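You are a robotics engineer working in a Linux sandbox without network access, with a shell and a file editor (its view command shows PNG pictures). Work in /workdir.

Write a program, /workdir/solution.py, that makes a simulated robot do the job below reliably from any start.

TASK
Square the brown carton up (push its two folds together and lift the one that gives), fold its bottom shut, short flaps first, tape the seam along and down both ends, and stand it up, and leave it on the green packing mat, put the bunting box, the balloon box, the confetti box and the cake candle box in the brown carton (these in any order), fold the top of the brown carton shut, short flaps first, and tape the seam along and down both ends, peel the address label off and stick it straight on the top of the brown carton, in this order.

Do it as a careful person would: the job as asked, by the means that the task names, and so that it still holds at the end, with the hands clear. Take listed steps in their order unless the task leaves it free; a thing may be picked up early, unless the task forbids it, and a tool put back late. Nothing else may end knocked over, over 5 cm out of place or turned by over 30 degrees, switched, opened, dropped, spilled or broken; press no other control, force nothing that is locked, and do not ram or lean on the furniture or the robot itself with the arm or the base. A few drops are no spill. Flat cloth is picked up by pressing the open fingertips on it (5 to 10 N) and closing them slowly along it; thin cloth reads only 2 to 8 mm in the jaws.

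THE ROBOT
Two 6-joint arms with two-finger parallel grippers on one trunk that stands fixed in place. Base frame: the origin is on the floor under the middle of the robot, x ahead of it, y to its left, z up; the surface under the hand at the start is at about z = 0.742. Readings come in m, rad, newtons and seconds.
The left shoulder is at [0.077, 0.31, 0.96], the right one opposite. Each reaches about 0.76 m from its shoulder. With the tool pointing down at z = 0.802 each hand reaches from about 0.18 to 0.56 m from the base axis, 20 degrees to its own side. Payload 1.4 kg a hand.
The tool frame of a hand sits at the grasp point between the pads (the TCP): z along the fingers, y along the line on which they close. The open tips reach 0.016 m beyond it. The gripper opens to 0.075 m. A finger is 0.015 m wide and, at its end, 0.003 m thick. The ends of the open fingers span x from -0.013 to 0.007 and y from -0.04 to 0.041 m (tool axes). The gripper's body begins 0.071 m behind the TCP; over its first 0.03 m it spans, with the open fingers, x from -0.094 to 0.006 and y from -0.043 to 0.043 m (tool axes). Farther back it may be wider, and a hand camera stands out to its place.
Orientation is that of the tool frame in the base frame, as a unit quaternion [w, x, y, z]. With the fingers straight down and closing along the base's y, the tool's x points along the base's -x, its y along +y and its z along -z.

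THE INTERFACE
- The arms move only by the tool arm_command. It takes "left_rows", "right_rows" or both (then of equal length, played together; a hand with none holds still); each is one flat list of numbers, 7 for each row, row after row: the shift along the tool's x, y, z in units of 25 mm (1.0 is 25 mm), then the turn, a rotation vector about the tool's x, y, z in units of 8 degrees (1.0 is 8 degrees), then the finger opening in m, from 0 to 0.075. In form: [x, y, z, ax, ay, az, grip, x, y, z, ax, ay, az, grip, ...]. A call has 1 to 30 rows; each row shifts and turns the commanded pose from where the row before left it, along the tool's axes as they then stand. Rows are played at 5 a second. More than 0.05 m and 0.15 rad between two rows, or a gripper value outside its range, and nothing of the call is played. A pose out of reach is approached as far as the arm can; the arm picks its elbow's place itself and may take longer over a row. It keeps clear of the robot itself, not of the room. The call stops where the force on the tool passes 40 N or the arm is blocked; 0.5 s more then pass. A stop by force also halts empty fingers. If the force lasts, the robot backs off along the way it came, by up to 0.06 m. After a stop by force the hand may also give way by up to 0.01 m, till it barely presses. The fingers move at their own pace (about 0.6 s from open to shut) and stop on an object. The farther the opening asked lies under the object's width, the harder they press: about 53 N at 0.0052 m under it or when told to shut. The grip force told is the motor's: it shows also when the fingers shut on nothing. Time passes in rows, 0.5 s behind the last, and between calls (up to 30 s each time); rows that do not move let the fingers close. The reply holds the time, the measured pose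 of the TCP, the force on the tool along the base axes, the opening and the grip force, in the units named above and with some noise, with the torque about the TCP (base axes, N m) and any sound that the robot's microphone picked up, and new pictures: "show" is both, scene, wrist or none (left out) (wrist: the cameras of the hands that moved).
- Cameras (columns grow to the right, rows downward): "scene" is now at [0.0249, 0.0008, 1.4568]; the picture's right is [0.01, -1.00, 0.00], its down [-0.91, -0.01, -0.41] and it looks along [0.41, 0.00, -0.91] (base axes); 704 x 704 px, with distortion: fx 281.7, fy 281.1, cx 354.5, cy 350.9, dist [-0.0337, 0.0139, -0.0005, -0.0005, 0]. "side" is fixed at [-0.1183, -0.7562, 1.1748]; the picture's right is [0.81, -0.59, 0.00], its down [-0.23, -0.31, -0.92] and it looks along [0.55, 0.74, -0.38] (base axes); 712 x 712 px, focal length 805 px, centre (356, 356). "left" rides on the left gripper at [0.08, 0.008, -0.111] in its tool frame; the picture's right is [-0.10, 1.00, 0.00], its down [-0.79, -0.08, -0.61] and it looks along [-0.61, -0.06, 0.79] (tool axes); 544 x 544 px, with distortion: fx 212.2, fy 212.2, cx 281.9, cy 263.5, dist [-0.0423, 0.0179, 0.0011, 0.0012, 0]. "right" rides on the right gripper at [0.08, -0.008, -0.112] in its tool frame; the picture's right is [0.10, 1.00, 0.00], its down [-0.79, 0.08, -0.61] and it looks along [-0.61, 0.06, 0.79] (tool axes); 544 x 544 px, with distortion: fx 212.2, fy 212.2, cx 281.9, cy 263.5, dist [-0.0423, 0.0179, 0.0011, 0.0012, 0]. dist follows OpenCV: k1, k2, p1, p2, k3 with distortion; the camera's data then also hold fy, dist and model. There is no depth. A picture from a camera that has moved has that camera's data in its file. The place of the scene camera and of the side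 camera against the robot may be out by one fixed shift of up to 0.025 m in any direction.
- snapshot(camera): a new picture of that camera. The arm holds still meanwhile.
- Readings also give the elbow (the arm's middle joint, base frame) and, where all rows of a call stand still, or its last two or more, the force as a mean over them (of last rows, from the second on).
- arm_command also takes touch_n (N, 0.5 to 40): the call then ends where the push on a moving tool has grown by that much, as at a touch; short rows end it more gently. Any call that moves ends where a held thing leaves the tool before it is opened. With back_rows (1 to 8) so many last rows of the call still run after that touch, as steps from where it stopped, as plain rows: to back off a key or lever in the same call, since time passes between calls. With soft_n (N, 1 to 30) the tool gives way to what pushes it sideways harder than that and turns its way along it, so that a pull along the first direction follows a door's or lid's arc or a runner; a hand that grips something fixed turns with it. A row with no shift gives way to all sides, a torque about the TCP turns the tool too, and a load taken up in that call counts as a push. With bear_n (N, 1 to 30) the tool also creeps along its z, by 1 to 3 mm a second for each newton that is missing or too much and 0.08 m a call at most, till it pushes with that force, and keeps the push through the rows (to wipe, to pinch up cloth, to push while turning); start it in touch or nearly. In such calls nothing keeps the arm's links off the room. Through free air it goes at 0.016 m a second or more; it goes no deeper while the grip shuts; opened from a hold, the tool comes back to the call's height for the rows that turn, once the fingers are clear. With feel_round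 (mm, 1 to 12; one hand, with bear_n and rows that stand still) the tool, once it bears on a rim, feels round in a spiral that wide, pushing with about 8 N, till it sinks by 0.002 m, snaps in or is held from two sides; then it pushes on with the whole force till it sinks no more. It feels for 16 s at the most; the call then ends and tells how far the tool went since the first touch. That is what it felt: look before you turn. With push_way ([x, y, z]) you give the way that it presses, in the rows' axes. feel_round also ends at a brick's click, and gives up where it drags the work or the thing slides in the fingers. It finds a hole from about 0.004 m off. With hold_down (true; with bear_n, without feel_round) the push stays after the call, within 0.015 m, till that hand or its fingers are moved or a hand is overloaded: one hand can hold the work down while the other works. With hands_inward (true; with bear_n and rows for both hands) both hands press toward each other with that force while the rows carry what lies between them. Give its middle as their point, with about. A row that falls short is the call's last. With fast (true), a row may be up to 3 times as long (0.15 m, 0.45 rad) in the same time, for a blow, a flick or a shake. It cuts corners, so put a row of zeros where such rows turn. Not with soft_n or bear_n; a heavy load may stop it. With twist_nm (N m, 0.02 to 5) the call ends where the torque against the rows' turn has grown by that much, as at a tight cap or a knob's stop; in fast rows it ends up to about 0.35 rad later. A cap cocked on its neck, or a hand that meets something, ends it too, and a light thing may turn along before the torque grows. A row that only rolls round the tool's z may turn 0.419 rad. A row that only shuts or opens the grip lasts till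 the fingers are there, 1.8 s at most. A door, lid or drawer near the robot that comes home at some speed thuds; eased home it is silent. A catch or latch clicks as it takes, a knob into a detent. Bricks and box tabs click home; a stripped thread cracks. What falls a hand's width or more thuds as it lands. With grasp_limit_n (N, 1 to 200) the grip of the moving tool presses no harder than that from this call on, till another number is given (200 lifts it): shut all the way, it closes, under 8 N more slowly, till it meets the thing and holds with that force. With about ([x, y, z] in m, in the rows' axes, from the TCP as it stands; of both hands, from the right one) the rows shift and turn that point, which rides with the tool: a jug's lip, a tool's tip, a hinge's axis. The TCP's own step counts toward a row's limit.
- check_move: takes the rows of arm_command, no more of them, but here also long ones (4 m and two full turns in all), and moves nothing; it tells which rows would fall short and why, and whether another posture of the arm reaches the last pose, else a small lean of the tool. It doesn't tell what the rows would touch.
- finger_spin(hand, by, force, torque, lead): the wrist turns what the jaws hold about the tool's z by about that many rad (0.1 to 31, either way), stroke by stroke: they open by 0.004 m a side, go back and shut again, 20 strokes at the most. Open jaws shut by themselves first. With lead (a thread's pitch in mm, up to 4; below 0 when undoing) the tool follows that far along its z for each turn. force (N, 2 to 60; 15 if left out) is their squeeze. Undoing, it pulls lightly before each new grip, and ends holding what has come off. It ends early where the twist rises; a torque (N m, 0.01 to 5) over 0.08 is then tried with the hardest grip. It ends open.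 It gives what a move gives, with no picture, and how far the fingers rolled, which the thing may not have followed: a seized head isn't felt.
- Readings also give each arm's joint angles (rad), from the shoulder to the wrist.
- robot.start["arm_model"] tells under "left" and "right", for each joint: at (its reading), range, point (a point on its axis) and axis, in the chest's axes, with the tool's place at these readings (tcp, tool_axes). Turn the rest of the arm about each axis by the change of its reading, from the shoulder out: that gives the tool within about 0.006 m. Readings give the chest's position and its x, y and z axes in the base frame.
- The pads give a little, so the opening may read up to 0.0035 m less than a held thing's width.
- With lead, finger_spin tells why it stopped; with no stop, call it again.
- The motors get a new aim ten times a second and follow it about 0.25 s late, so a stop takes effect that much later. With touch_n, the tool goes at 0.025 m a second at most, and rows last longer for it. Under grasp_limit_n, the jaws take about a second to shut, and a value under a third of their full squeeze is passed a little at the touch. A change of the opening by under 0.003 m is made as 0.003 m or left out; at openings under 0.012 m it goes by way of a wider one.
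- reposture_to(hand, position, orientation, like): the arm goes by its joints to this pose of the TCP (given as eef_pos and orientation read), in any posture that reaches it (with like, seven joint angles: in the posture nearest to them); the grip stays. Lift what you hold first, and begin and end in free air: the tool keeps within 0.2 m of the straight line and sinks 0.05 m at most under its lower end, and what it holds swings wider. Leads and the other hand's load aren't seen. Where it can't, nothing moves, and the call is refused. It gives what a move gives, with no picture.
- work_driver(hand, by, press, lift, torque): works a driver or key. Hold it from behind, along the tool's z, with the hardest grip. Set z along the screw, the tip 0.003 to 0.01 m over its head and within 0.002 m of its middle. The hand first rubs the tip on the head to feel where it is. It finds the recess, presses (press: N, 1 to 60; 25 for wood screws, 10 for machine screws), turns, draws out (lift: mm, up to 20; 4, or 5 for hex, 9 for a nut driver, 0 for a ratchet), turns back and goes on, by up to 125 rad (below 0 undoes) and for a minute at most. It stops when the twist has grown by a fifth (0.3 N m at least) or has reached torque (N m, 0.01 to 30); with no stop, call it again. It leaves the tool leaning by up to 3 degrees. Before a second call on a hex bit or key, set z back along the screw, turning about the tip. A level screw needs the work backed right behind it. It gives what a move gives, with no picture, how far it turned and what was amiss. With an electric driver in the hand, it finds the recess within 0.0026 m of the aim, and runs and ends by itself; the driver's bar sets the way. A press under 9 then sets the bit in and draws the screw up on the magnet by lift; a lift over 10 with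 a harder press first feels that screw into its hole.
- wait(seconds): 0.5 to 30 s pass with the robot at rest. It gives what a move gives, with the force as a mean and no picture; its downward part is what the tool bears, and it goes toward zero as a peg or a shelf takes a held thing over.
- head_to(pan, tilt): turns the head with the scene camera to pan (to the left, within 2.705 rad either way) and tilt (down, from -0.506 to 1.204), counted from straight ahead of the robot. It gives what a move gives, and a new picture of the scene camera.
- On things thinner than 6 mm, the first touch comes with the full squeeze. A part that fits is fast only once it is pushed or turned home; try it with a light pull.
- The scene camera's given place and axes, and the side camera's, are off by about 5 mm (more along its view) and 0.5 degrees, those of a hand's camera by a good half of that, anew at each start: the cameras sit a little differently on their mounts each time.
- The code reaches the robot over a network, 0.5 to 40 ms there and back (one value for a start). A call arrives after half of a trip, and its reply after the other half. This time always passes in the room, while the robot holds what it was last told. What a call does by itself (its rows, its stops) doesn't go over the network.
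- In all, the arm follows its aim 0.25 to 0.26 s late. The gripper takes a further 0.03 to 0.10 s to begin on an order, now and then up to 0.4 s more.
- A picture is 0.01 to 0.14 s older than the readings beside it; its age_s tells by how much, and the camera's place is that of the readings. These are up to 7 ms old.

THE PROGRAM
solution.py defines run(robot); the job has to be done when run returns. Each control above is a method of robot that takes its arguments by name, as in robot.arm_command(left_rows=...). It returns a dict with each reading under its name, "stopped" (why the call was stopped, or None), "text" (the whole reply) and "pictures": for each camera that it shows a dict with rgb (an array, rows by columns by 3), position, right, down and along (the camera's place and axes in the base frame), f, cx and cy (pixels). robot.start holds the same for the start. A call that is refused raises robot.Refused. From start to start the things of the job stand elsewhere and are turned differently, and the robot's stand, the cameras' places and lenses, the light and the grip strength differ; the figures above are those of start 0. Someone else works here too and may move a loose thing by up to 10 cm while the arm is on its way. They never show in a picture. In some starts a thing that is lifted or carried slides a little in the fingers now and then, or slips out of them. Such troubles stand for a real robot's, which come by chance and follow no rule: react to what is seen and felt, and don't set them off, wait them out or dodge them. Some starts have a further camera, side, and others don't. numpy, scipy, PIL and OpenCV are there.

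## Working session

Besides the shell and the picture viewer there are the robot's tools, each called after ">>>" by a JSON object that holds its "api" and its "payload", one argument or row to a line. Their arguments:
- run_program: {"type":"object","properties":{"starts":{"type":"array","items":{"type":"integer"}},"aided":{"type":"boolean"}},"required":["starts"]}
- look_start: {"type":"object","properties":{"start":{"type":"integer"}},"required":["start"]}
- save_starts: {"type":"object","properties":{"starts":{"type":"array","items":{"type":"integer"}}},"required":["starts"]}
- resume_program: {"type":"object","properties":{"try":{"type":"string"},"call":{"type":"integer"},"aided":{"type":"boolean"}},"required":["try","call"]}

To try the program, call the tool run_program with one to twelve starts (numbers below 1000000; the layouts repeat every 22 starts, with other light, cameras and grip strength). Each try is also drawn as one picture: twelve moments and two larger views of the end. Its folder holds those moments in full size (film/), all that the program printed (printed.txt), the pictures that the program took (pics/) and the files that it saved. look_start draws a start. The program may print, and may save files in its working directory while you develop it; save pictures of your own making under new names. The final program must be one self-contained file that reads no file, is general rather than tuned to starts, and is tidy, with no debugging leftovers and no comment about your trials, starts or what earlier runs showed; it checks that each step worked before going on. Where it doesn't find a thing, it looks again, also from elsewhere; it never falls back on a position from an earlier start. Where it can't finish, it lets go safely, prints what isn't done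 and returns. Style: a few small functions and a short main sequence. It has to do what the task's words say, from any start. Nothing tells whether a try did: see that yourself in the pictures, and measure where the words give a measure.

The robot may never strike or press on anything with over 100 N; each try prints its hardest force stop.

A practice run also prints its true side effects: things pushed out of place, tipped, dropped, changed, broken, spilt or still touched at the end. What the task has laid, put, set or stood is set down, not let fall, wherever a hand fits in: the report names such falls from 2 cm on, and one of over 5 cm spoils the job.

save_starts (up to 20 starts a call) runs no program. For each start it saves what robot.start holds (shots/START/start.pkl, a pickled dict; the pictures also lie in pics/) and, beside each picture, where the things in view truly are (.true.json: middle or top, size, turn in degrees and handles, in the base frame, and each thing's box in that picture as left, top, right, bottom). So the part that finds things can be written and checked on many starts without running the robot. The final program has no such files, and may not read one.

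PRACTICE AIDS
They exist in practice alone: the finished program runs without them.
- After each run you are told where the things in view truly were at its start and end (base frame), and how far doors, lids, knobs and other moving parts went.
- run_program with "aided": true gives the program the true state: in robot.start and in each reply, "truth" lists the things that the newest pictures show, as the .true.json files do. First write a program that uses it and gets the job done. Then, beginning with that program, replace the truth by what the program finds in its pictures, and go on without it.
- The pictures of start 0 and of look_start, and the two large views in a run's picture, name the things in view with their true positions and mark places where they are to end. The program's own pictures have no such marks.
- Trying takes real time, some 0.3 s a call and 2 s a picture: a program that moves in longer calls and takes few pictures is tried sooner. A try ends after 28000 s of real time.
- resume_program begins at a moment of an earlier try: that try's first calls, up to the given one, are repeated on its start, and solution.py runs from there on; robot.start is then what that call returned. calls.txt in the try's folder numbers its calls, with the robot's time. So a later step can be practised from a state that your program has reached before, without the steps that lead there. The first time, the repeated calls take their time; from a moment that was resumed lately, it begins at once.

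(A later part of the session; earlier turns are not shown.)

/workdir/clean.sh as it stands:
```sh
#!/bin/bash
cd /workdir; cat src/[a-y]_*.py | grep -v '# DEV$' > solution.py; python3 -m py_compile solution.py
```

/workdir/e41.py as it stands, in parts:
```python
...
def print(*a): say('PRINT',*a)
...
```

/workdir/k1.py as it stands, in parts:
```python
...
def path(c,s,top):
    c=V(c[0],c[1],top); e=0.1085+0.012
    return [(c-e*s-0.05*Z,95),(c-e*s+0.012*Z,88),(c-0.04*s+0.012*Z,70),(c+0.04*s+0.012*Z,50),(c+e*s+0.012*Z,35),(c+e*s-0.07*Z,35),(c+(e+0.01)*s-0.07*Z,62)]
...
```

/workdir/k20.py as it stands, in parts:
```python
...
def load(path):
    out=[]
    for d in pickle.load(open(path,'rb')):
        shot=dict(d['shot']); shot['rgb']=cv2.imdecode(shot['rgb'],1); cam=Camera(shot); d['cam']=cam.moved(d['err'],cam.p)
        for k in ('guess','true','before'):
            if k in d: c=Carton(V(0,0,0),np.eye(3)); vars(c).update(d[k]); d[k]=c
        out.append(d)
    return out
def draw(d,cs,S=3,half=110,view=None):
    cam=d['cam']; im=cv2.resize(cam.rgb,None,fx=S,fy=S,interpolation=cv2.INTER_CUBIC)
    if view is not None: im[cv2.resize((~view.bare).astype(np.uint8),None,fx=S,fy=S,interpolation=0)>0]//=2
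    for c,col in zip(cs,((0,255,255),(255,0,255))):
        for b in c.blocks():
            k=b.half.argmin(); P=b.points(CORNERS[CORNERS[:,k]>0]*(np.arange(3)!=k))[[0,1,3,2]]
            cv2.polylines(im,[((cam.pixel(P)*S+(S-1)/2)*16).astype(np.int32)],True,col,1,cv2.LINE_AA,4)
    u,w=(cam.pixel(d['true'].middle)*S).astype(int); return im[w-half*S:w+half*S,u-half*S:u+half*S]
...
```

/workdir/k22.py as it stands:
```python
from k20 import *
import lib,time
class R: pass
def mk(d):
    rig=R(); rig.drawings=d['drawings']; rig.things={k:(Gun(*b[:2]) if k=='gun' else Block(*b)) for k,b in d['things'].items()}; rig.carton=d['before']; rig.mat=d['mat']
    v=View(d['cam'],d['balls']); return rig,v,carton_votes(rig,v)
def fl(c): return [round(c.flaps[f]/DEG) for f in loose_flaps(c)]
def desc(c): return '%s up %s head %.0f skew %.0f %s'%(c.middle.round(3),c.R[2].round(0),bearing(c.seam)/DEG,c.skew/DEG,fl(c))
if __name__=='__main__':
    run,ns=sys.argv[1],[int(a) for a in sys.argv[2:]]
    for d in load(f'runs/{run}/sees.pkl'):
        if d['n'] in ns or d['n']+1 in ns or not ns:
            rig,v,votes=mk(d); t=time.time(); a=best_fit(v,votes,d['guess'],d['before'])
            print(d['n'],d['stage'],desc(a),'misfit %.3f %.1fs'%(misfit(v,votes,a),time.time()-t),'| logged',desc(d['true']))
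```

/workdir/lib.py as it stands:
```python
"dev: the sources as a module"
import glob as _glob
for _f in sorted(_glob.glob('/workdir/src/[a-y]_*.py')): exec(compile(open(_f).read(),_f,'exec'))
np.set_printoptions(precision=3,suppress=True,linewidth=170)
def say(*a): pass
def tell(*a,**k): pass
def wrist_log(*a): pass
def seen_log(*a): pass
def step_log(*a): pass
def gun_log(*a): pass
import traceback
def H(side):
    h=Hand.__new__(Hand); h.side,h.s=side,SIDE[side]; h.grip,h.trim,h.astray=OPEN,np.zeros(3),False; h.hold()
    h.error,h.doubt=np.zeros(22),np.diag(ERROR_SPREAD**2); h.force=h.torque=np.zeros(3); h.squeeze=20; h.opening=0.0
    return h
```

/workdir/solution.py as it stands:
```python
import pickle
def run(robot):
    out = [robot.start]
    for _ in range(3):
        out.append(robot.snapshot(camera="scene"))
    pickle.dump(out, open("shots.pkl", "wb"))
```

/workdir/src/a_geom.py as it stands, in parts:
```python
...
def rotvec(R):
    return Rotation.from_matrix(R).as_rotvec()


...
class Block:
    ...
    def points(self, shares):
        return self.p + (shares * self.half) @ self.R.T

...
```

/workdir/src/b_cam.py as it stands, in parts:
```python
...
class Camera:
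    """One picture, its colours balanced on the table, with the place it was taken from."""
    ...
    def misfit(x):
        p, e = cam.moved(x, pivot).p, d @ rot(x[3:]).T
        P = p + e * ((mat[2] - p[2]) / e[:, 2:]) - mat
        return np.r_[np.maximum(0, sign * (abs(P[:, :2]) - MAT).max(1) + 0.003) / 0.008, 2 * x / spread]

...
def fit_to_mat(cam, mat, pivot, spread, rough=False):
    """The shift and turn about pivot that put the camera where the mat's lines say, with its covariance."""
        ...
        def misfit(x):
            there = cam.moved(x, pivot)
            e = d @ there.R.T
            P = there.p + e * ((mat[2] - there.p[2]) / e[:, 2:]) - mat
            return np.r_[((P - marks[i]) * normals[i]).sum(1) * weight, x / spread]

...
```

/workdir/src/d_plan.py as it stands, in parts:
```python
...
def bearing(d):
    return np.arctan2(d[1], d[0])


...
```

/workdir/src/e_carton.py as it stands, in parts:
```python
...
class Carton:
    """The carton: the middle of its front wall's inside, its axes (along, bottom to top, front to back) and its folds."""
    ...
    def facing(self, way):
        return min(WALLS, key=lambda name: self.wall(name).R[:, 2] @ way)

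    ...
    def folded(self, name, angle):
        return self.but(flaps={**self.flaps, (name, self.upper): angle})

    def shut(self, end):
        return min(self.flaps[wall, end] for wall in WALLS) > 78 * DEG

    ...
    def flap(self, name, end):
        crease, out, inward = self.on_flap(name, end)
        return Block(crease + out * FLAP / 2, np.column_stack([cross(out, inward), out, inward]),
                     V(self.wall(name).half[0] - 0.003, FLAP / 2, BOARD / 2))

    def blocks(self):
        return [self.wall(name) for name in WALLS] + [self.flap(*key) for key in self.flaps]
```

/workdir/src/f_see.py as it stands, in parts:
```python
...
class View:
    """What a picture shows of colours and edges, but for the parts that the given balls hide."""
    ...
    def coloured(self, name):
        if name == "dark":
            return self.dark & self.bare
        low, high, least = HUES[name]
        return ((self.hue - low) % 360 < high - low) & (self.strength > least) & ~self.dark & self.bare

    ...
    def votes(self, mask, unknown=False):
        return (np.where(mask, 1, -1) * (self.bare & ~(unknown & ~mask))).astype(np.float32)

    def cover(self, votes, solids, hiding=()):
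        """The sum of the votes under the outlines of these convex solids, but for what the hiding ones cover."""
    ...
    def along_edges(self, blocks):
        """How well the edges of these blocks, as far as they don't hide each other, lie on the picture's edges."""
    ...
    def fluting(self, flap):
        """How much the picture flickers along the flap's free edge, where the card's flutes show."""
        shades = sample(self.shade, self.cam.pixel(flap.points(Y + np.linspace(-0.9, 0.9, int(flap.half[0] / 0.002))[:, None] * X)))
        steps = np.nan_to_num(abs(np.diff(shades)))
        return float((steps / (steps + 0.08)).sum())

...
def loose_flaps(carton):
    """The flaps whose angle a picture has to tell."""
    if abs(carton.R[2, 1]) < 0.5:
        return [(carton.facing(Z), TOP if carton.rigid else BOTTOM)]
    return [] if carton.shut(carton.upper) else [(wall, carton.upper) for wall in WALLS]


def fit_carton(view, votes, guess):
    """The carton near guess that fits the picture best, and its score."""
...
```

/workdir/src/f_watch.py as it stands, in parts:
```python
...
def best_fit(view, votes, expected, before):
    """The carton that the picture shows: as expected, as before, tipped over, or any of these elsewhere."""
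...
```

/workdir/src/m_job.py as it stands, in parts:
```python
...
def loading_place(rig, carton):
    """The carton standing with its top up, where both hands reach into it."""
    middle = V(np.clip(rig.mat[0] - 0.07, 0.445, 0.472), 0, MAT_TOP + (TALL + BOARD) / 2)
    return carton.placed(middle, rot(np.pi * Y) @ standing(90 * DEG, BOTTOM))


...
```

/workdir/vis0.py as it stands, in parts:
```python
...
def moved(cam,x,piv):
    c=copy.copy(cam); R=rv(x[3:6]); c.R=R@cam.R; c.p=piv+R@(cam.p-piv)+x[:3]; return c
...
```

```bash
cd /workdir && ./clean.sh; cat > k46.py <<'E'
from k20 import *
import lib
S=pickle.load(open('runs/111_start78/shots.pkl','rb'))
class R: pass
ims=[]
for s in S:
    if 'scene' not in s['pictures']: continue
    cam=Camera(s['pictures']['scene']); mat=V(0.485,0.1,0.742)
    fit=fit_to_mat(cam,mat,cam.p,np.r_[[0.02]*3,[0.012]*3],rough=True); cam=cam.moved(fit[0],cam.p)
    v=View(cam); rig=R(); rig.mat=mat
    c=Carton(V(0,0,0),LYING,87.4*DEG)
    for w in WALLS: c.flaps[w,BOTTOM]=90*DEG
    g=loading_place(rig,c); votes=v.votes(v.coloured('carton'),v.dark)
    a,sc=fit_carton(v,votes,g)
    print(g.middle,a.middle,bearing(a.seam)/DEG,{k[0]:round(a.flaps[k]/DEG) for k in loose_flaps(a)},a.near,sc,misfit(v,votes,a))
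    for ang in range(-12,45,3):
        b=a.folded(a.near,ang*DEG); print('%d: %.0f %.0f %.0f'%(ang,v.cover(votes,[k.points(CORNERS) for k in b.blocks()])-sc,4*v.along_edges(b.blocks()),18*v.fluting(b.flap(b.near,TOP))),end=' | ')
    print()
    ims.append(draw(dict(cam=cam,true=a),[a],5,75))
ims.append(draw(dict(cam=cam,true=a),[],5,75))
cv2.imwrite('/tmp/m.png',np.hstack(ims[-2:])[...,::-1])
E
python3 k46.py
```

```text
[0.445 0.    0.794] [ 0.455 -0.005  0.794] 89.74851788237865 {'front': 2, 'right': 2, 'back': 20, 'left': 2} back 9605.43469950559 0.010097489
-12: -1868 1336 103 | -9: -1866 1405 105 | -6: -1864 1544 95 | -3: -1864 1550 103 | 0: -1864 1533 175 | 3: -1864 1460 223 | 6: -1864 1428 219 | 9: -1864 1420 222 | 12: -1864 1431 211 | 15: -1864 1526 204 | 18: -1864 1648 207 | 21: -1864 1631 246 | 24: -1864 1475 243 | 27: -1864 1384 243 | 30: -1864 1418 240 | 33: -1864 1423 237 | 36: -1864 1410 234 | 39: -1864 1397 230 | 42: -1864 1383 228 | 
[0.445 0.    0.794] [ 0.455 -0.004  0.794] 89.60498181191569 {'front': 2, 'right': 2, 'back': 20, 'left': 2} back 9614.23755869014 0.009496122
-12: -1856 1314 93 | -9: -1853 1396 100 | -6: -1852 1525 96 | -3: -1852 1533 87 | 0: -1852 1521 173 | 3: -1852 1441 212 | 6: -1852 1401 210 | 9: -1852 1396 191 | 12: -1852 1405 207 | 15: -1852 1488 212 | 18: -1852 1621 234 | 21: -1852 1616 239 | 24: -1852 1464 234 | 27: -1852 1364 218 | 30: -1852 1384 220 | 33: -1852 1396 208 | 36: -1852 1391 194 | 39: -1852 1383 186 | 42: -1852 1369 186 | 
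[0.445 0.    0.794] [ 0.455 -0.004  0.794] 89.55579570067859 {'front': 2, 'right': 2, 'back': 20, 'left': 2} back 9589.154886862358 0.011067006
-12: -1856 1302 104 | -9: -1853 1373 109 | -6: -1852 1521 96 | -3: -1852 1529 93 | 0: -1852 1512 166 | 3: -1852 1441 216 | 6: -1852 1404 225 | 9: -1852 1390 196 | 12: -1852 1396 204 | 15: -1852 1490 220 | 18: -1852 1615 226 | 21: -1852 1611 246 | 24: -1852 1468 240 | 27: -1852 1373 247 | 30: -1852 1398 227 | 33: -1852 1409 211 | 36: -1852 1396 217 | 39: -1852 1381 218 | 42: -1852 1365 221 | 
[0.445 0.    0.794] [ 0.454 -0.005  0.794] 89.66603855189459 {'front': 2, 'right': 2, 'back': 20, 'left': 2} back 9620.693281846286 0.011409831
-12: -1879 1336 84 | -9: -1877 1400 99 | -6: -1877 1548 117 | -3: -1876 1562 96 | 0: -1876 1548 175 | 3: -1876 1495 222 | 6: -1876 1436 220 | 9: -1876 1416 207 | 12: -1876 1428 198 | 15: -1876 1524 204 | 18: -1876 1647 224 | 21: -1876 1649 242 | 24: -1876 1513 249 | 27: -1876 1407 230 | 30: -1876 1425 224 | 33: -1876 1441 223 | 36: -1876 1437 214 | 39: -1876 1428 216 | 42: -1876 1416 210 | 
```

View /tmp/m.png

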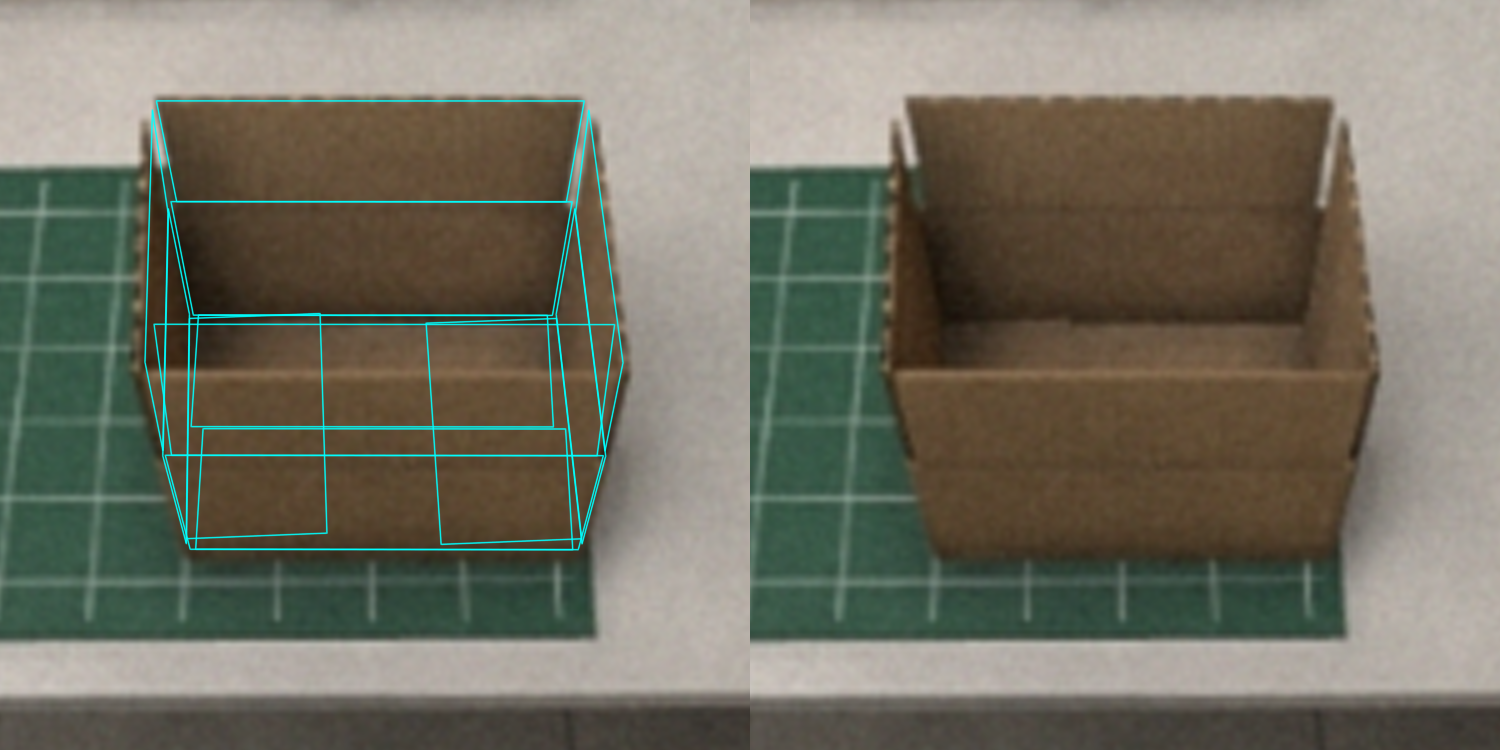

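```bash
cd /workdir && cat > k47.py <<'E'
"dev: carton fit over the saved pictures"
import os; os.environ['OMP_NUM_THREADS']='1'; os.environ['OPENBLAS_NUM_THREADS']='1'
from k22 import *
from multiprocessing import Pool
cv2.setNumThreads(1)
def build():
    out=[]
    for f in sorted(glob.glob('runs/*/sees.pkl')):
        run=f.split('/')[1]
        if not (run[:3] in('099','103','108') or '088'<run[:3]<'096'): continue
        try: D=pickle.load(open(f,'rb'))
        except Exception as e: print(f,e); continue
        for d in D:
            if 'drawings' not in d or 'before' not in d: continue
            d.pop('T',None); d['run']=run
            out.append(d)
    os.makedirs('ds',exist_ok=True)
    for i,d in enumerate(out): pickle.dump([d],open('ds/%04d.pkl'%i,'wb'))
    print(len(out))
def kind(d):
    c=d['true']
    return 'flat' if c.skew<20*DEG else 'lying' if abs(c.R[2,1])<0.5 else 'shut' if c.shut(c.upper) else 'openB' if c.upper==BOTTOM else 'openT'
def one(f):
    d=load(f)[0]; rig,v,votes=mk(d); t=time.time(); a=best_fit(v,votes,d['guess'],d['before']); b=d['true']; k=loose_flaps(b)
    names=[b.near,b.far,b.facing(-b.seam),b.facing(b.seam)] if len(k)==4 else [x[0] for x in k]
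    return dict(f=f,run=d['run'],n=d['n'],stage=d['stage'],kind=kind(d),d=(a.middle-b.middle)*1000,yaw=rotvec(a.R@b.R.T)[2]/DEG,skew=(a.skew-b.skew)/DEG,
                fl=[(a.flaps[n,k[0][1]]-b.flaps[n,k[0][1]])/DEG for n in names],true=[round(b.flaps[n,k[0][1]]/DEG) for n in names],t=time.time()-t,mis=misfit(v,votes,a))
def report(res,show=True):
    for kd in ('flat','lying','shut','openB','openT'):
        R=[r for r in res if r['kind']==kd]
        if not R: continue
        q=lambda x:'%.1f/%.1f/%.1f'%(np.mean(x),np.std(x),np.abs(x).max())
        print(kd,len(R),'x',q([r['d'][0] for r in R]),'y',q([r['d'][1] for r in R]),'yaw',q([r['yaw'] for r in R]),'skew',q([r['skew'] for r in R]),
              'flaps',[q([r['fl'][i] for r in R]) for i in range(len(R[0]['fl']))],'near>7: %d'%sum(len(r['fl'])>0 and abs(r['fl'][0])>7 for r in R),'t %.1f'%np.mean([r['t'] for r in R]))
    if show:
        for r in res:
            if np.abs(r['d']).max()>9 or abs(r['yaw'])>4 or (r['fl'] and abs(r['fl'][0])>7) or np.abs(r['fl']+[0]).max()>14: print('  ',r['f'][3:7],r['run'],r['n'],r['stage'],r['kind'],r['d'].round(),'%.0f %.0f'%(r['yaw'],r['skew']),np.round(r['fl']),r['true'],'%.3f'%r['mis'])
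def evaluate(files):
    with Pool(2) as p: return p.map(one,files,4)
def files(kinds,every=1):
    if not os.path.exists('ds/index.pk'): pickle.dump({f:kind(load(f)[0]) for f in sorted(glob.glob('ds/*.pkl'))},open('ds/index.pk','wb'))
    return [f for f,k in pickle.load(open('ds/index.pk','rb')).items() if k in kinds][::every]
if __name__=='__main__':
    if sys.argv[1]=='build': build()
    else:
        res=evaluate(files(sys.argv[2].split(','),int(sys.argv[3]))); pickle.dump(res,open('ds/res_%s.pk'%sys.argv[1],'wb')); report(res)
E
python3 k47.py build; time python3 k47.py base openB,openT 1
```

```text
1347
Still running in the background as job /tmp/bash_jobs.1000/7e366dcfaeea (pid 4579).
```

```bash
cd /workdir && for s in 74 82 75; do echo "=== $s"; grep -n -B12 -A3 -m1 "trouble" runs/108_start$s/log.txt | cut -c1-260; done; sed -n '1,52p' src/h_square.py
```

```text
=== 74
30-   chi 2.4
31-   wrist balloon box 0.94 best 0.94 at 0 open 0.075 [-1. -1.  0.]
32-   refind balloon box False (np.float64(0.8124099636942551), array([ 0.422, -0.303,  0.758]))
33-[78] C [0.535, 0.115, 0.744] y-100.0 t0
34-     guess d [4 0 0] yaw 0.2 skew 0.0 flaps [0] | fit d [4 0 0] yaw 0.0 skew 0.0 flaps [0] misfit 0.001
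35-== cp 03 call 78
36-== cp 04 call 78
37-> raise_flap
38-   confirm 0.003
39-   [85] text: right hand out of reach, approached as far as the arm can: row 10 (row 10: the arm would meet the other arm; short by 0.003 m and 0.0 rad)
40-   [86] text: right hand out of reach, approached as far as the arm can: row 3 (row 3: the arm would meet the other arm; short by 0.01 m and 0.017 rad)
41-PRINT a move fell short: looking again
42:!! trouble a move fell short ['square_up', 'g', 'raise_flap', 'move', 'move', 'play', 'play']
43-   [90] text: right hand out of reach, approached as far as the arm can: row 3 (row 3: the arm would meet the other arm; short by 0.004 m and 0.0 rad)
44-[96] C [0.535, 0.114, 0.744] y-100.0 t0
45-     guess d [4 1 0] yaw -0.1 skew 0.0 flaps [37] | fit d [4 1 0] yaw 0.0 skew 0.0 flaps [0] misfit 0.001
=== 82
20-   choose right 0.004 [ 0.082  0.03  -0.996] [-0.937 -0.337 -0.087] blk8/ball0@0 0.004, blk7/ball0@0 0.005, blk12/ball0@0 0.008
21-   chi 10.1
22-   wrist balloon box 0.93 best 0.95 at 2 open 0.075 [-1.  2.  0.]
23-   refind balloon box False (np.float64(0.9071547622247911), array([ 0.381, -0.474,  0.758]))
24-[57] C [0.479, -0.101, 0.744] y-97.0 t0 rwall=2
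25-     guess d [0 1 0] yaw -0.9 skew 0.0 flaps [-5] | fit d [0 1 0] yaw -0.8 skew 0.0 flaps [-4] misfit 0.004
26-== cp 02 call 57
27-> set_aside cake candle box
28-   chi 3.4
29-   wrist cake candle box 0.94 best 0.94 at 0 open 0.075 [-1. -1.  2.]
30-   [64] stop: stopped in row 3 (left hand): the held thing left the tool; the commanded pose is now the measured one
31-PRINT a move was stopped: looking again
32:!! trouble a move was stopped ['make_room', 'g', 'set_aside', 'take_box', 'move', 'move', 'play', 'play']
33-   refind cake candle box False (np.float64(0.9415512559898994), array([0.482, 0.133, 0.751]))
34-[71] C [0.479, -0.101, 0.744] y-97.0 t0 rwall=2
35-     guess d [0 1 0] yaw -0.8 skew 0.0 flaps [-4] | fit d [1 1 0] yaw -0.8 skew 0.0 flaps [-4] misfit 0.004
=== 75
120-   confirm 0.005
121-[306] squeezed L [0.384 0.043 0.91 ] [-6. 18.  1.] R [ 0.442 -0.186  0.904] [  6. -17.  -0.] C [0.389, -0.078, 0.87] y-75.0 t90 bB=90 fB=90 fT=2 lB=90 lwall=87 rB=90 rwall=87
122-[309] hanging L [0.416 0.091 0.963] [-2. 16. -1.] R [ 0.414 -0.145  0.963] [  1. -16.  -1.] C [0.376, -0.028, 0.962] y-88.0 t135 bB=90 bT=1 fB=90 fT=2 lB=90 lwall=87 rB=90 rwall=87
123-[312] down L [0.528 0.09  0.879] [-2. 15.  0.] R [ 0.531 -0.143  0.881] [ -1. -15.   0.] C [0.5, -0.027, 0.909] y-88.0 t173 bB=90 bT=3 fB=90 fT=1 lwall=87 rB=90 rwall=87
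124-[317] C [0.521, -0.027, 0.897] y-91.0 t180
125-     guess d [-14   1   0] yaw 0.7 skew 0.0 flaps [2] | fit d [-1  1  0] yaw 0.0 skew 0.0 flaps [0] misfit 0.008
126-== cp 18 call 317
127-> upend
128-   confirm 0.007
129-   MISS left opening 0.0074 squeeze 36.4 want [0.412 0.006 0.899] is [0.415 0.007 0.909] z [ 0.616 -0.714 -0.332] force [-0.01  0.41  0.52]
130-[324] miss L [0.415 0.007 0.909] [-0.  0.  1.] R [ 0.202 -0.5    0.991] [ 0. -0. -0.] C [0.539, -0.029, 0.899] y-96.0 t178 bT=1 fB=90 fT=-4 lB=90 lT=1 lwall=87 rwall=87
131-PRINT the fingers missed the flap: looking again
132:!! trouble the fingers missed the flap ['stand_up', 'g', 'upend', 'take_flap']
133-[329] C [0.532, -0.027, 0.897] y-96.0 t180
134-     guess d [-12   1   0] yaw 4.8 skew 0.0 flaps [1] | fit d [0 1 0] yaw -0.0 skew 0.0 flaps [0] misfit 0.004
135-== cp 19 call 329


# ---------------------------------------------------------------- squaring the carton up

def raise_flap(rig, carton):
    """Slip a fingertip between the two layers and bend the upper flap up, to bare the lower one."""
    v = carton.R[:, 1]
    yaw, things = bearing(v) / DEG, list(rig.things.values())

    def lift(R):
        arc = [pushing(low_tip(carton.spot(0.085, -0.0365 - FLAP * np.cos(a), 0.003 + FLAP * np.sin(a)), R, OPEN),
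                       5 * (np.cos(a) * Z + np.sin(a) * v) * (a > 0)) for a in np.linspace(0, 60, 7) * DEG]
        return [low_tip(carton.spot(0.085, along, 0.003), R, OPEN) for along in (-0.137, -0.12)] + arc

    def plan(hand, holder):
        path = choose(hand, [lift(lean(yaw - hand.s * turn, pitch, camera * hand.s)) for camera in (90, -90) for pitch in (38, 32, 45)
                             for turn in (10, 0, 20, -10, 30, -20, 40, 50, 60, 70)], things, enough=0.02)
        holds = [[tips(carton.spot(0.09 - holder.s * 0.055, -0.02, 0.01), R)]
                 for R in leanings(holder, carton.middle, turns=(20, 40, 60, 0, 80), pitches=(60, 50, 45))]
        return hand, path, holder, choose(holder, [way * len(path) for way in holds], things, bodies(hand, path), enough=0.015)[0]

    hands = rig.hands[::-1] if yaw > -15 else rig.hands
    try:
        hand, path, holder, hold = plan(*hands)
    except Failed:
        hand, path, holder, hold = plan(*hands[::-1])
    rig.travel(holder, raised(hold, 0.03), carton.blocks())
    rig.travel(hand, raised(path[0], 0.03), carton.blocks())
    confirm(rig, carton)
    rig.move({holder: [hold, pushing(hold, -16 * Z)], hand: [raised(path[0], 0.008)]}, speed=0.08)
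    for height in (0, 0.0016, -0.0016, 0.0032):
        rig.settle({hand: raised(path[0], height)}, within=0.0007)
        rig.move({hand: [raised(path[1], height)]}, speed=0.03, rest=1)
        if hand.force @ v > -7:
            break
    else:
        raise Failed("the fingertip finds no gap under the flap")
    rig.move({hand: [raised(pose, height) for pose in path[2:]]}, speed=0.07, rest=1)
    rig.move({hand: [(path[-1][0] - 0.04 * v + 0.02 * Z, *path[-1][1:3])], holder: [hold, raised(hold, 0.06)]}, speed=0.1)
    return carton.but(flaps={**carton.flaps, ("back", BOTTOM): -32 * DEG})


def shift(rig, carton, goal):
    """Draw the lying carton over the mat, by its raised flap, to lie like goal."""
    along, flap = np.clip((carton.middle - carton.wall("back").p) @ carton.seam, -0.05, 0.05), ("back", BOTTOM)
    bent = {**carton.flaps, flap: min(carton.flaps[flap], -42 * DEG)}
    steps = turning(carton.but(flaps=bent), goal.but(flaps=bent), 0, carton.middle[2] + 0.012)
    grips = [(along, 0.056, swing) for swing in (0, 20, -20, 40, -40, 60, -60)]
    lead(rig, *take_flap(rig, [carton, *steps[1:]], *flap, rig.hands, lambda hand: grips, carton.flaps[flap] - bent[flap]))
    return goal
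```

```bash
cat /tmp/bash_jobs.1000/7e366dcfaeea/stdout; cat /tmp/bash_jobs.1000/7e366dcfaeea/stderr | tail; cat /tmp/bash_jobs.1000/7e366dcfaeea/rc; ps aux | grep k47 | head
```

```text
1347
agent     4835  0.0  0.0   4320  2632 ?        S    18:11   0:00 grep k47cat: /tmp/bash_jobs.1000/7e366dcfaeea/rc: No such file or directory
```

```bash
cd /workdir && cat k47.py && cat k46.py && cat src/f_see.py
```

```text
"dev: carton fit over the saved pictures"
import os; os.environ['OMP_NUM_THREADS']='1'; os.environ['OPENBLAS_NUM_THREADS']='1'
from k22 import *
from multiprocessing import Pool
cv2.setNumThreads(1)
def build():
    out=[]
    for f in sorted(glob.glob('runs/*/sees.pkl')):
        run=f.split('/')[1]
        if not (run[:3] in('099','103','108') or '088'<run[:3]<'096'): continue
        try: D=pickle.load(open(f,'rb'))
        except Exception as e: print(f,e); continue
        for d in D:
            if 'drawings' not in d or 'before' not in d: continue
            d.pop('T',None); d['run']=run
            out.append(d)
    os.makedirs('ds',exist_ok=True)
    for i,d in enumerate(out): pickle.dump([d],open('ds/%04d.pkl'%i,'wb'))
    print(len(out))
def kind(d):
    c=d['true']
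    return 'flat' if c.skew<20*DEG else 'lying' if abs(c.R[2,1])<0.5 else 'shut' if c.shut(c.upper) else 'openB' if c.upper==BOTTOM else 'openT'
def one(f):
    d=load(f)[0]; rig,v,votes=mk(d); t=time.time(); a=best_fit(v,votes,d['guess'],d['before']); b=d['true']; k=loose_flaps(b)
    names=[b.near,b.far,b.facing(-b.seam),b.facing(b.seam)] if len(k)==4 else [x[0] for x in k]
    return dict(f=f,run=d['run'],n=d['n'],stage=d['stage'],kind=kind(d),d=(a.middle-b.middle)*1000,yaw=rotvec(a.R@b.R.T)[2]/DEG,skew=(a.skew-b.skew)/DEG,
                fl=[(a.flaps[n,k[0][1]]-b.flaps[n,k[0][1]])/DEG for n in names],true=[round(b.flaps[n,k[0][1]]/DEG) for n in names],t=time.time()-t,mis=misfit(v,votes,a))
def report(res,show=True):
    for kd in ('flat','lying','shut','openB','openT'):
        R=[r for r in res if r['kind']==kd]
        if not R: continue
        q=lambda x:'%.1f/%.1f/%.1f'%(np.mean(x),np.std(x),np.abs(x).max())
        print(kd,len(R),'x',q([r['d'][0] for r in R]),'y',q([r['d'][1] for r in R]),'yaw',q([r['yaw'] for r in R]),'skew',q([r['skew'] for r in R]),
              'flaps',[q([r['fl'][i] for r in R]) for i in range(len(R[0]['fl']))],'near>7: %d'%sum(len(r['fl'])>0 and abs(r['fl'][0])>7 for r in R),'t %.1f'%np.mean([r['t'] for r in R]))
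    if show:
        for r in res:
            if np.abs(r['d']).max()>9 or abs(r['yaw'])>4 or (r['fl'] and abs(r['fl'][0])>7) or np.abs(r['fl']+[0]).max()>14: print('  ',r['f'][3:7],r['run'],r['n'],r['stage'],r['kind'],r['d'].round(),'%.0f %.0f'%(r['yaw'],r['skew']),np.round(r['fl']),r['true'],'%.3f'%r['mis'])
def evaluate(files):
    with Pool(2) as p: return p.map(one,files,4)
def files(kinds,every=1):
    if not os.path.exists('ds/index.pk'): pickle.dump({f:kind(load(f)[0]) for f in sorted(glob.glob('ds/*.pkl'))},open('ds/index.pk','wb'))
    return [f for f,k in pickle.load(open('ds/index.pk','rb')).items() if k in kinds][::every]
if __name__=='__main__':
    if sys.argv[1]=='build': build()
    else:
        res=evaluate(files(sys.argv[2].split(','),int(sys.argv[3]))); pickle.dump(res,open('ds/res_%s.pk'%sys.argv[1],'wb')); report(res)
from k20 import *
import lib
S=pickle.load(open('runs/111_start78/shots.pkl','rb'))
class R: pass
ims=[]
for s in S:
    if 'scene' not in s['pictures']: continue
    cam=Camera(s['pictures']['scene']); mat=V(0.485,0.1,0.742)
    fit=fit_to_mat(cam,mat,cam.p,np.r_[[0.02]*3,[0.012]*3],rough=True); cam=cam.moved(fit[0],cam.p)
    v=View(cam); rig=R(); rig.mat=mat
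    c=Carton(V(0,0,0),LYING,87.4*DEG)
    for w in WALLS: c.flaps[w,BOTTOM]=90*DEG
    g=loading_place(rig,c); votes=v.votes(v.coloured('carton'),v.dark)
    a,sc=fit_carton(v,votes,g)
    print(g.middle,a.middle,bearing(a.seam)/DEG,{k[0]:round(a.flaps[k]/DEG) for k in loose_flaps(a)},a.near,sc,misfit(v,votes,a))
    for ang in range(-12,45,3):
        b=a.folded(a.near,ang*DEG); print('%d: %.0f %.0f %.0f'%(ang,v.cover(votes,[k.points(CORNERS) for k in b.blocks()])-sc,4*v.along_edges(b.blocks()),18*v.fluting(b.flap(b.near,TOP))),end=' | ')
    print()
    ims.append(draw(dict(cam=cam,true=a),[a],5,75))
ims.append(draw(dict(cam=cam,true=a),[],5,75))
cv2.imwrite('/tmp/m.png',np.hstack(ims[-2:])[...,::-1])


# ---------------------------------------------------------------- fitting models to a picture

HUES = {"carton": (15, 41, 0.2), "red": (345, 372, 0.42), "bunting box": (315, 350, 0.14), "cake candle box": (200, 240, 0.25),
        "balloon box": (85, 142, 0.18), "confetti box": (43, 62, 0.35), "mat": (146, 178, 0.22)}
EDGES = np.array([a + (b - a) * np.linspace(0, 1, 13)[:, None]
                  for a, b in product(CORNERS, CORNERS) if (b - a).sum() == abs(b - a).sum() == 2])


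class View:
    """What a picture shows of colours and edges, but for the parts that the given balls hide."""

    def __init__(self, cam, hiding=()):
        self.cam, hidden = cam, np.zeros(cam.image.shape[:2], np.uint8)
        self.hue, self.strength, self.light = cv2.split(cv2.cvtColor(cv2.GaussianBlur(cam.image, (0, 0), 0.6), cv2.COLOR_RGB2HSV))
        for *p, radius in hiding:
            depth = (p - cam.p) @ cam.R[:, 2]
            if depth > 0.15:
                cv2.circle(hidden, cam.pixel(p).astype(int).tolist(), int(cam.f[0] * (radius + 0.012) / depth * 1.2), 1, -1)
        self.dark = (self.light < 0.53) & (self.strength < np.where(abs(self.hue - 235) < 45, 0.38, 0.15))
        self.bare = hidden == 0
        shade = np.log(cv2.GaussianBlur(cam.image, (0, 0), 0.7) + 0.1)
        steep = np.hypot(cv2.Sobel(shade, -1, 1, 0), cv2.Sobel(shade, -1, 0, 1)).mean(2) / 8
        self.shade = shade.mean(2)
        self.edges = (steep / (steep + 0.08) - 0.2).astype(np.float32) * self.bare

    def coloured(self, name):
        if name == "dark":
            return self.dark & self.bare
        low, high, least = HUES[name]
        return ((self.hue - low) % 360 < high - low) & (self.strength > least) & ~self.dark & self.bare

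    def patch(self, name, zone):
        """The convex outline, filled, of the largest patch of this colour within the zone, or None."""
        mask = self.coloured(name) & zone
        count, parts = cv2.connectedComponents(cv2.morphologyEx(mask.astype(np.uint8), cv2.MORPH_CLOSE, np.ones((5, 5))))
        sizes = np.bincount(parts[mask], minlength=count + 1)
        if sizes.max() < 40:
            return None
        outline = cv2.convexHull(cv2.findNonZero((parts == sizes.argmax()).astype(np.uint8)))
        return cv2.fillConvexPoly(np.zeros(mask.shape, np.uint8), outline, 1) > 0

    def votes(self, mask, unknown=False):
        return (np.where(mask, 1, -1) * (self.bare & ~(unknown & ~mask))).astype(np.float32)

    def cover(self, votes, solids, hiding=()):
        """The sum of the votes under the outlines of these convex solids, but for what the hiding ones cover."""
        outlines = [cv2.convexHull((self.cam.pixel(points) * 16).clip(-1e5, 1e5).astype(np.int32)) for points in (*solids, *hiding)]
        every = np.vstack(outlines)[:, 0] // 16
        (left, top), (right, bottom) = np.maximum(every.min(0) - 1, 0), every.max(0).clip(0) + 3
        votes = votes[top:bottom, left:right]
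        canvas = np.zeros(votes.shape, np.uint8)
        for n, outline in enumerate(outlines if votes.size else ()):
            cv2.fillConvexPoly(canvas, outline - np.int32([left, top]) * 16, 255 * (n < len(solids)), cv2.LINE_AA, 4)
        return float((canvas * votes).sum()) / 255

    def agreement(self, mask, solids, hiding=()):
        """The share that the mask and the outlines of these solids have in common, dark parts left aside."""
        votes = self.votes(mask, self.dark)
        inside, amiss = (self.cover(np.maximum(sign * votes, 0), solids, hiding) for sign in (1, -1))
        return inside / max(1, (votes > 0).sum() + amiss)

    def along_edges(self, blocks):
        """How well the edges of these blocks, as far as they don't hide each other, lie on the picture's edges."""
        P = np.concatenate([block.points(EDGES[block.half[abs(EDGES[:, 0] - EDGES[:, 1]).argmax(1)] > 0.005]) for block in blocks])
        uv, rays = self.cam.pixel(P), ((P[:, 1:] + P[:, :-1]) / 2 - self.cam.p).reshape(-1, 3)
        seen = np.ones(len(rays), bool)
        for block in blocks:
            d, eye = block.R.T @ rays.T + 1e-9, ((self.cam.p - block.p) @ block.R)[:, None]
            middle, half = -eye / d, block.half[:, None] / abs(d)
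            enter = (middle - half).max(0)
            seen &= (enter > (middle + half).min(0)) | (enter > 0.999)
        values = np.nan_to_num(sample(self.edges, (uv[:, 1:] + uv[:, :-1]) / 2)) * np.linalg.norm(np.diff(uv, axis=1), axis=2)
        return float(values.ravel() @ seen)

    def fluting(self, flap):
        """How much the picture flickers along the flap's free edge, where the card's flutes show."""
        shades = sample(self.shade, self.cam.pixel(flap.points(Y + np.linspace(-0.9, 0.9, int(flap.half[0] / 0.002))[:, None] * X)))
        steps = np.nan_to_num(abs(np.diff(shades)))
        return float((steps / (steps + 0.08)).sum())

    def match(self, votes, blocks, weight=4):
        return self.cover(votes, [block.points(CORNERS) for block in blocks]) + weight * self.along_edges(blocks)


def search(score, spread, rounds=24, count=40):
    """The numbers, within some spreads of zero, that score best: each round draws new ones round the last round's best."""
    chance, mean, cov = np.random.default_rng(0), np.zeros(len(spread)), np.diag(np.square(spread))
    for _ in range(rounds):
        tries = np.vstack([mean, chance.multivariate_normal(mean, cov, count)])
        best = tries[np.argsort([-score(x) for x in tries])[:count // 5]]
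        mean, cov = best.mean(0), 0.6 * cov + 0.4 * (best - mean).T @ (best - mean) / len(best)
    return mean


def best_place(view, mask, height, score, yaws):
    """The point at this height and the axes that score best, starting from the middle of the mask."""
    p = view.cam.on_level(np.argwhere(mask).mean(0)[::-1], height)
    yaw = max(yaws * DEG, key=lambda yaw: score(p, rot(yaw * Z)))
    x = search(lambda x: score(p + (x[0], x[1], 0), rot((yaw + x[2]) * Z)), (0.008, 0.008, 0.12), 16, 30)
    return p + (x[0], x[1], 0), rot((yaw + x[2]) * Z)


# ---------------------------------------------------------------- finding the things

BOXES = {"cake candle box": V(0.085, 0.045, 0.022), "bunting box": V(0.1, 0.052, 0.03),
         "balloon box": V(0.08, 0.05, 0.036), "confetti box": V(0.07, 0.05, 0.035)}
FEEDER, LABEL, GUN_SIZE = V(0.118, 0.12, 0.075), V(0.114, 0.076), V(0.307, 0.125, 0.058)
BOARD_LEAN = 28 * DEG
RING = np.array([(np.cos(a), np.sin(a), z) for a in np.arange(20) * np.pi / 10 for z in (-1, 1)])
BAR = CORNERS * (0.0624, 0.009, 0.013) + (-0.088, -0.0146, 0.0046)
HUB, TAPE = (RING * size + (0.0363, 0.0106, z) for size, z in (((0.034, 0.034, 0), 0.0264), ((0.0536, 0.0536, 0.024), 0.0033)))
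PLATE = np.array([(x, y, -0.028) for x, y in ((-0.037, 0.02), (-0.037, -0.04), (0.137, -0.056), (0.137, -0.043), (0.064, 0.02))])
HANDLE = V(-0.045, -0.0175, -0.004)
# With the gun on the table and rolled so far about its length: how far its nose points up, and how high its middle is.
GUN_RESTS = {0: (0, 0.029), 40: (4, 0.05), 90: (6, 0.047), 180: (0, 0.027), 258: (22, 0.052), 270: (22, 0.049), 320: (15, 0.046)}


class Gun(Block):
    """The tape gun: x from the handle to the nose, y toward the roll of tape, z from the side plate to the hub."""

    def __init__(self, p, R):
        super().__init__(p, R, GUN_SIZE / 2)
        self.handle, self.yaw = p + R @ HANDLE, np.arctan2(R[1, 0], R[0, 0])
        self.roll = round(np.arctan2(R[2, 1], R[2, 2]) / (90 * DEG)) % 4 * 90
        self.parts = [Block(p + R @ V(-0.088, -0.0175, 0), R, (0.066, 0.02, 0.022)),
                      Block(p + R @ V(0.036, 0.01, 0), R, (0.054, 0.054, 0.029)),
                      Block(p + R @ V(0.11, -0.035, 0), R, (0.045, 0.028, 0.029)),
                      Block(p + R @ V(0, -0.01, -0.033), R, (0.037, 0.03, 0.007))]

    def clearance(self, balls):
        return min(part.clearance(balls) for part in self.parts)


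def lying_gun(handle, yaw, roll=0):
    """The gun on the table with its handle over this spot."""
    tilt, height = GUN_RESTS[roll]
    R = rot(yaw * Z) @ rot(-tilt * DEG * Y) @ rot(roll * DEG * X)
    return Gun(V(*(handle - R @ HANDLE)[:2], TABLE_TOP + height), R)


def gun_shapes(cam, p, R):
    """For the gun at this pose: its red parts, its handle with the tape, and what hides them from the camera."""
    behind = int((cam.p - p) @ R[:, 2] < 0)
    bar, hub, roll, plate = (p + points @ R.T for points in (BAR, HUB - 0.047 * behind * Z, TAPE, PLATE))
    return [bar, hub], [bar, roll], [plate] * behind


def table_zone(cam, mat, low=(-0.22, -0.66), high=(0.42, 0.66)):
    """The pixels that show this part of the table."""
    rows, columns = cam.image.shape[:2]
    rays = cam.ray(np.stack(np.meshgrid(np.arange(2.0, columns, 4), np.arange(2.0, rows, 4)), -1))
    P = (cam.p + rays * (mat[2] - cam.p[2]) / np.minimum(rays[..., 2:], -1e-3) - mat)[..., :2]
    return cv2.resize(((P > low) & (P < high)).all(2).astype(np.uint8), (columns, rows), interpolation=cv2.INTER_NEAREST) > 0


def find_mat(cam):
    """The middle of the mat's top, going by the camera's given place, or None."""
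    mask = View(cam).coloured("mat") & table_zone(cam, V(0.5, 0, TABLE_TOP), (-0.3, -0.45), (0.35, 0.45))
    P = cam.on_level(np.argwhere(cv2.erode(mask.astype(np.uint8), np.ones((2, 2))))[:, ::-1] - 0.5, MAT_TOP) if mask.sum() > 800 else []
    return np.percentile(P, (0.5, 99.5), axis=0).mean(0) if len(P) > 300 else None


def find_block(view, colour, size, zone, yaws=np.arange(-90, 90, 15), more=lambda block: []):
    """The block of this size and colour that lies on the table, or None; more gives further blocks that show their edges with it."""
    mask = view.patch(colour, zone)
    if mask is None:
        return None
    votes = view.votes(mask, view.dark)

    def score(p, R):
        block = Block(p, R, size / 2)
        return view.cover(votes, [block.points(CORNERS)]) + 4 * view.along_edges([block, *more(block)])

    block = Block(*best_place(view, mask, TABLE_TOP + size[2] / 2, score, yaws), size / 2)
    return block if view.agreement(mask, [block.points(CORNERS)]) > 0.5 else None


def label_on(feeder):
    return Block(feeder.points(V(-0.44, 0, 1.01)), feeder.R, V(*LABEL / 2, 0.0002))


class Feeder(Block):
    """The label feeder: its x runs along the label, from the end that stands out."""

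    def clearance(self, balls):
        return min(super().clearance(balls), label_on(self).clearance(balls) - 0.005)


def find_feeder(view, zone):
    block = find_block(view, "dark", FEEDER, zone, np.arange(-180, 180, 4), lambda feeder: [label_on(feeder)])
    return block and Feeder(block.p, block.R, block.half)


def reds_in(view, zone):
    return cv2.morphologyEx((view.coloured("red") & zone).astype(np.uint8), cv2.MORPH_OPEN, np.ones((3, 3))) > 0


def find_gun(view, zone):
    """The gun, on whichever side it lies, found by its red handle and hub and its roll of tape, or None."""
    red = reds_in(view, zone)
    if red.sum() < 60:
        return None
    reds, wholes = view.votes(view.coloured("red"), view.dark), view.votes(view.coloured("red") | view.coloured("carton"), view.dark)

    def score(p, R):
        red_parts, whole, hiding = gun_shapes(view.cam, p, R)
        return view.cover(reds, red_parts, hiding) + view.cover(wholes, whole, hiding)

    def fit(roll, along):
        rest, origin = lying_gun(0 * Z, 0, roll), V(along, -0.003, 0.012 * (roll == 0))
        p, R = best_place(view, red, (rest.p + rest.R @ origin)[2], lambda p, R: score(p - R @ rest.R @ origin, R @ rest.R),
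                          np.arange(-180, 180, 12))
        return p - R @ rest.R @ origin, R @ rest.R

    best = max([fit(0, -0.03), *(fit(roll, along) for roll in (90, 180, 270) for along in (-0.04, -0.08))], key=lambda pose: score(*pose))
    return Gun(*best) if score(*best) > 1.5 * red.sum() else None


def find_board(view, mat):
    """The board that leans behind the mat, placed by its brown drawings; without them, the room where it could be."""
    brown = view.coloured("carton") & (view.strength > 0.27)
    _, parts, stats, _ = cv2.connectedComponentsWithStats(brown.astype(np.uint8))
    by_gun = cv2.dilate(view.coloured("red").astype(np.uint8), np.ones((5, 5))) > 0
    elsewhere = np.unique(parts[by_gun | ~table_zone(view.cam, mat, (0.165, -0.42), (1.2, 0.5))])
    pixels = np.argwhere(~np.isin(parts, elsewhere) & (stats[parts, cv2.CC_STAT_AREA] > 30))[:, ::-1] * 1.0
    R, foot, width = rot(BOARD_LEAN * Y), mat + V(0.175, 0, 0), 0.26
    if len(pixels) > 300:
        foot[0] = np.percentile(view.cam.on_level(pixels, TABLE_TOP + 0.017)[:, 0], 0.5) - 0.012
        rays = view.cam.ray(pixels)
        across = view.cam.p[1] + rays[:, 1] * ((foot - view.cam.p) @ R[:, 0]) / (rays @ R[:, 0])
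        foot[1], width = np.percentile(across, (1, 99)).mean(), 0.22
    return Block(foot + R @ V(0.01, 0, 0.15), R, V(0.01, width, 0.15))


def loose_flaps(carton):
    """The flaps whose angle a picture has to tell."""
    if abs(carton.R[2, 1]) < 0.5:
        return [(carton.facing(Z), TOP if carton.rigid else BOTTOM)]
    return [] if carton.shut(carton.upper) else [(wall, carton.upper) for wall in WALLS]


def fit_carton(view, votes, guess):
    """The carton near guess that fits the picture best, and its score."""
    flaps, near, skewing = loose_flaps(guess), (guess.near, guess.upper), not guess.rigid
    trust = np.r_[0.14, [0.2] * len(flaps)]

    def varied(x):
        bent = {key: min(guess.flaps[key] + angle, (77 if key[0] in ("front", "back") else 91) * DEG) for key, angle in zip(flaps, x[4:])}
        carton = guess.but(skew=max(guess.skew + x[3] * skewing, 2 * DEG), flaps={**guess.flaps, **bent})
        return carton.placed(V(*(guess.middle[:2] + x[:2]), carton.middle[2]), rot(x[2] * Z) @ guess.R)

    def score(x):
        carton = varied(x)
        flutes = view.fluting(carton.flap(*near)) if len(flaps) > 1 else 0
        return view.match(votes, carton.blocks()) + 18 * flutes - 20 * np.log1p(np.square(x[3:] / trust)).sum()

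    x = search(score, np.r_[0.009, 0.009, 0.05, trust], 14, 40)
    for n, key in enumerate(flaps):
        swung = [np.where(np.arange(len(x)) == 4 + n, angle - guess.flaps[key], x) for angle in np.arange(-40, 91, 3) * DEG]
        x = max([x, *swung], key=score)
    x = x + search(lambda step: score(x + step), np.r_[0.003, 0.003, 0.02, trust / 2.5], 16, 40)
    return varied(x), score(x)
```

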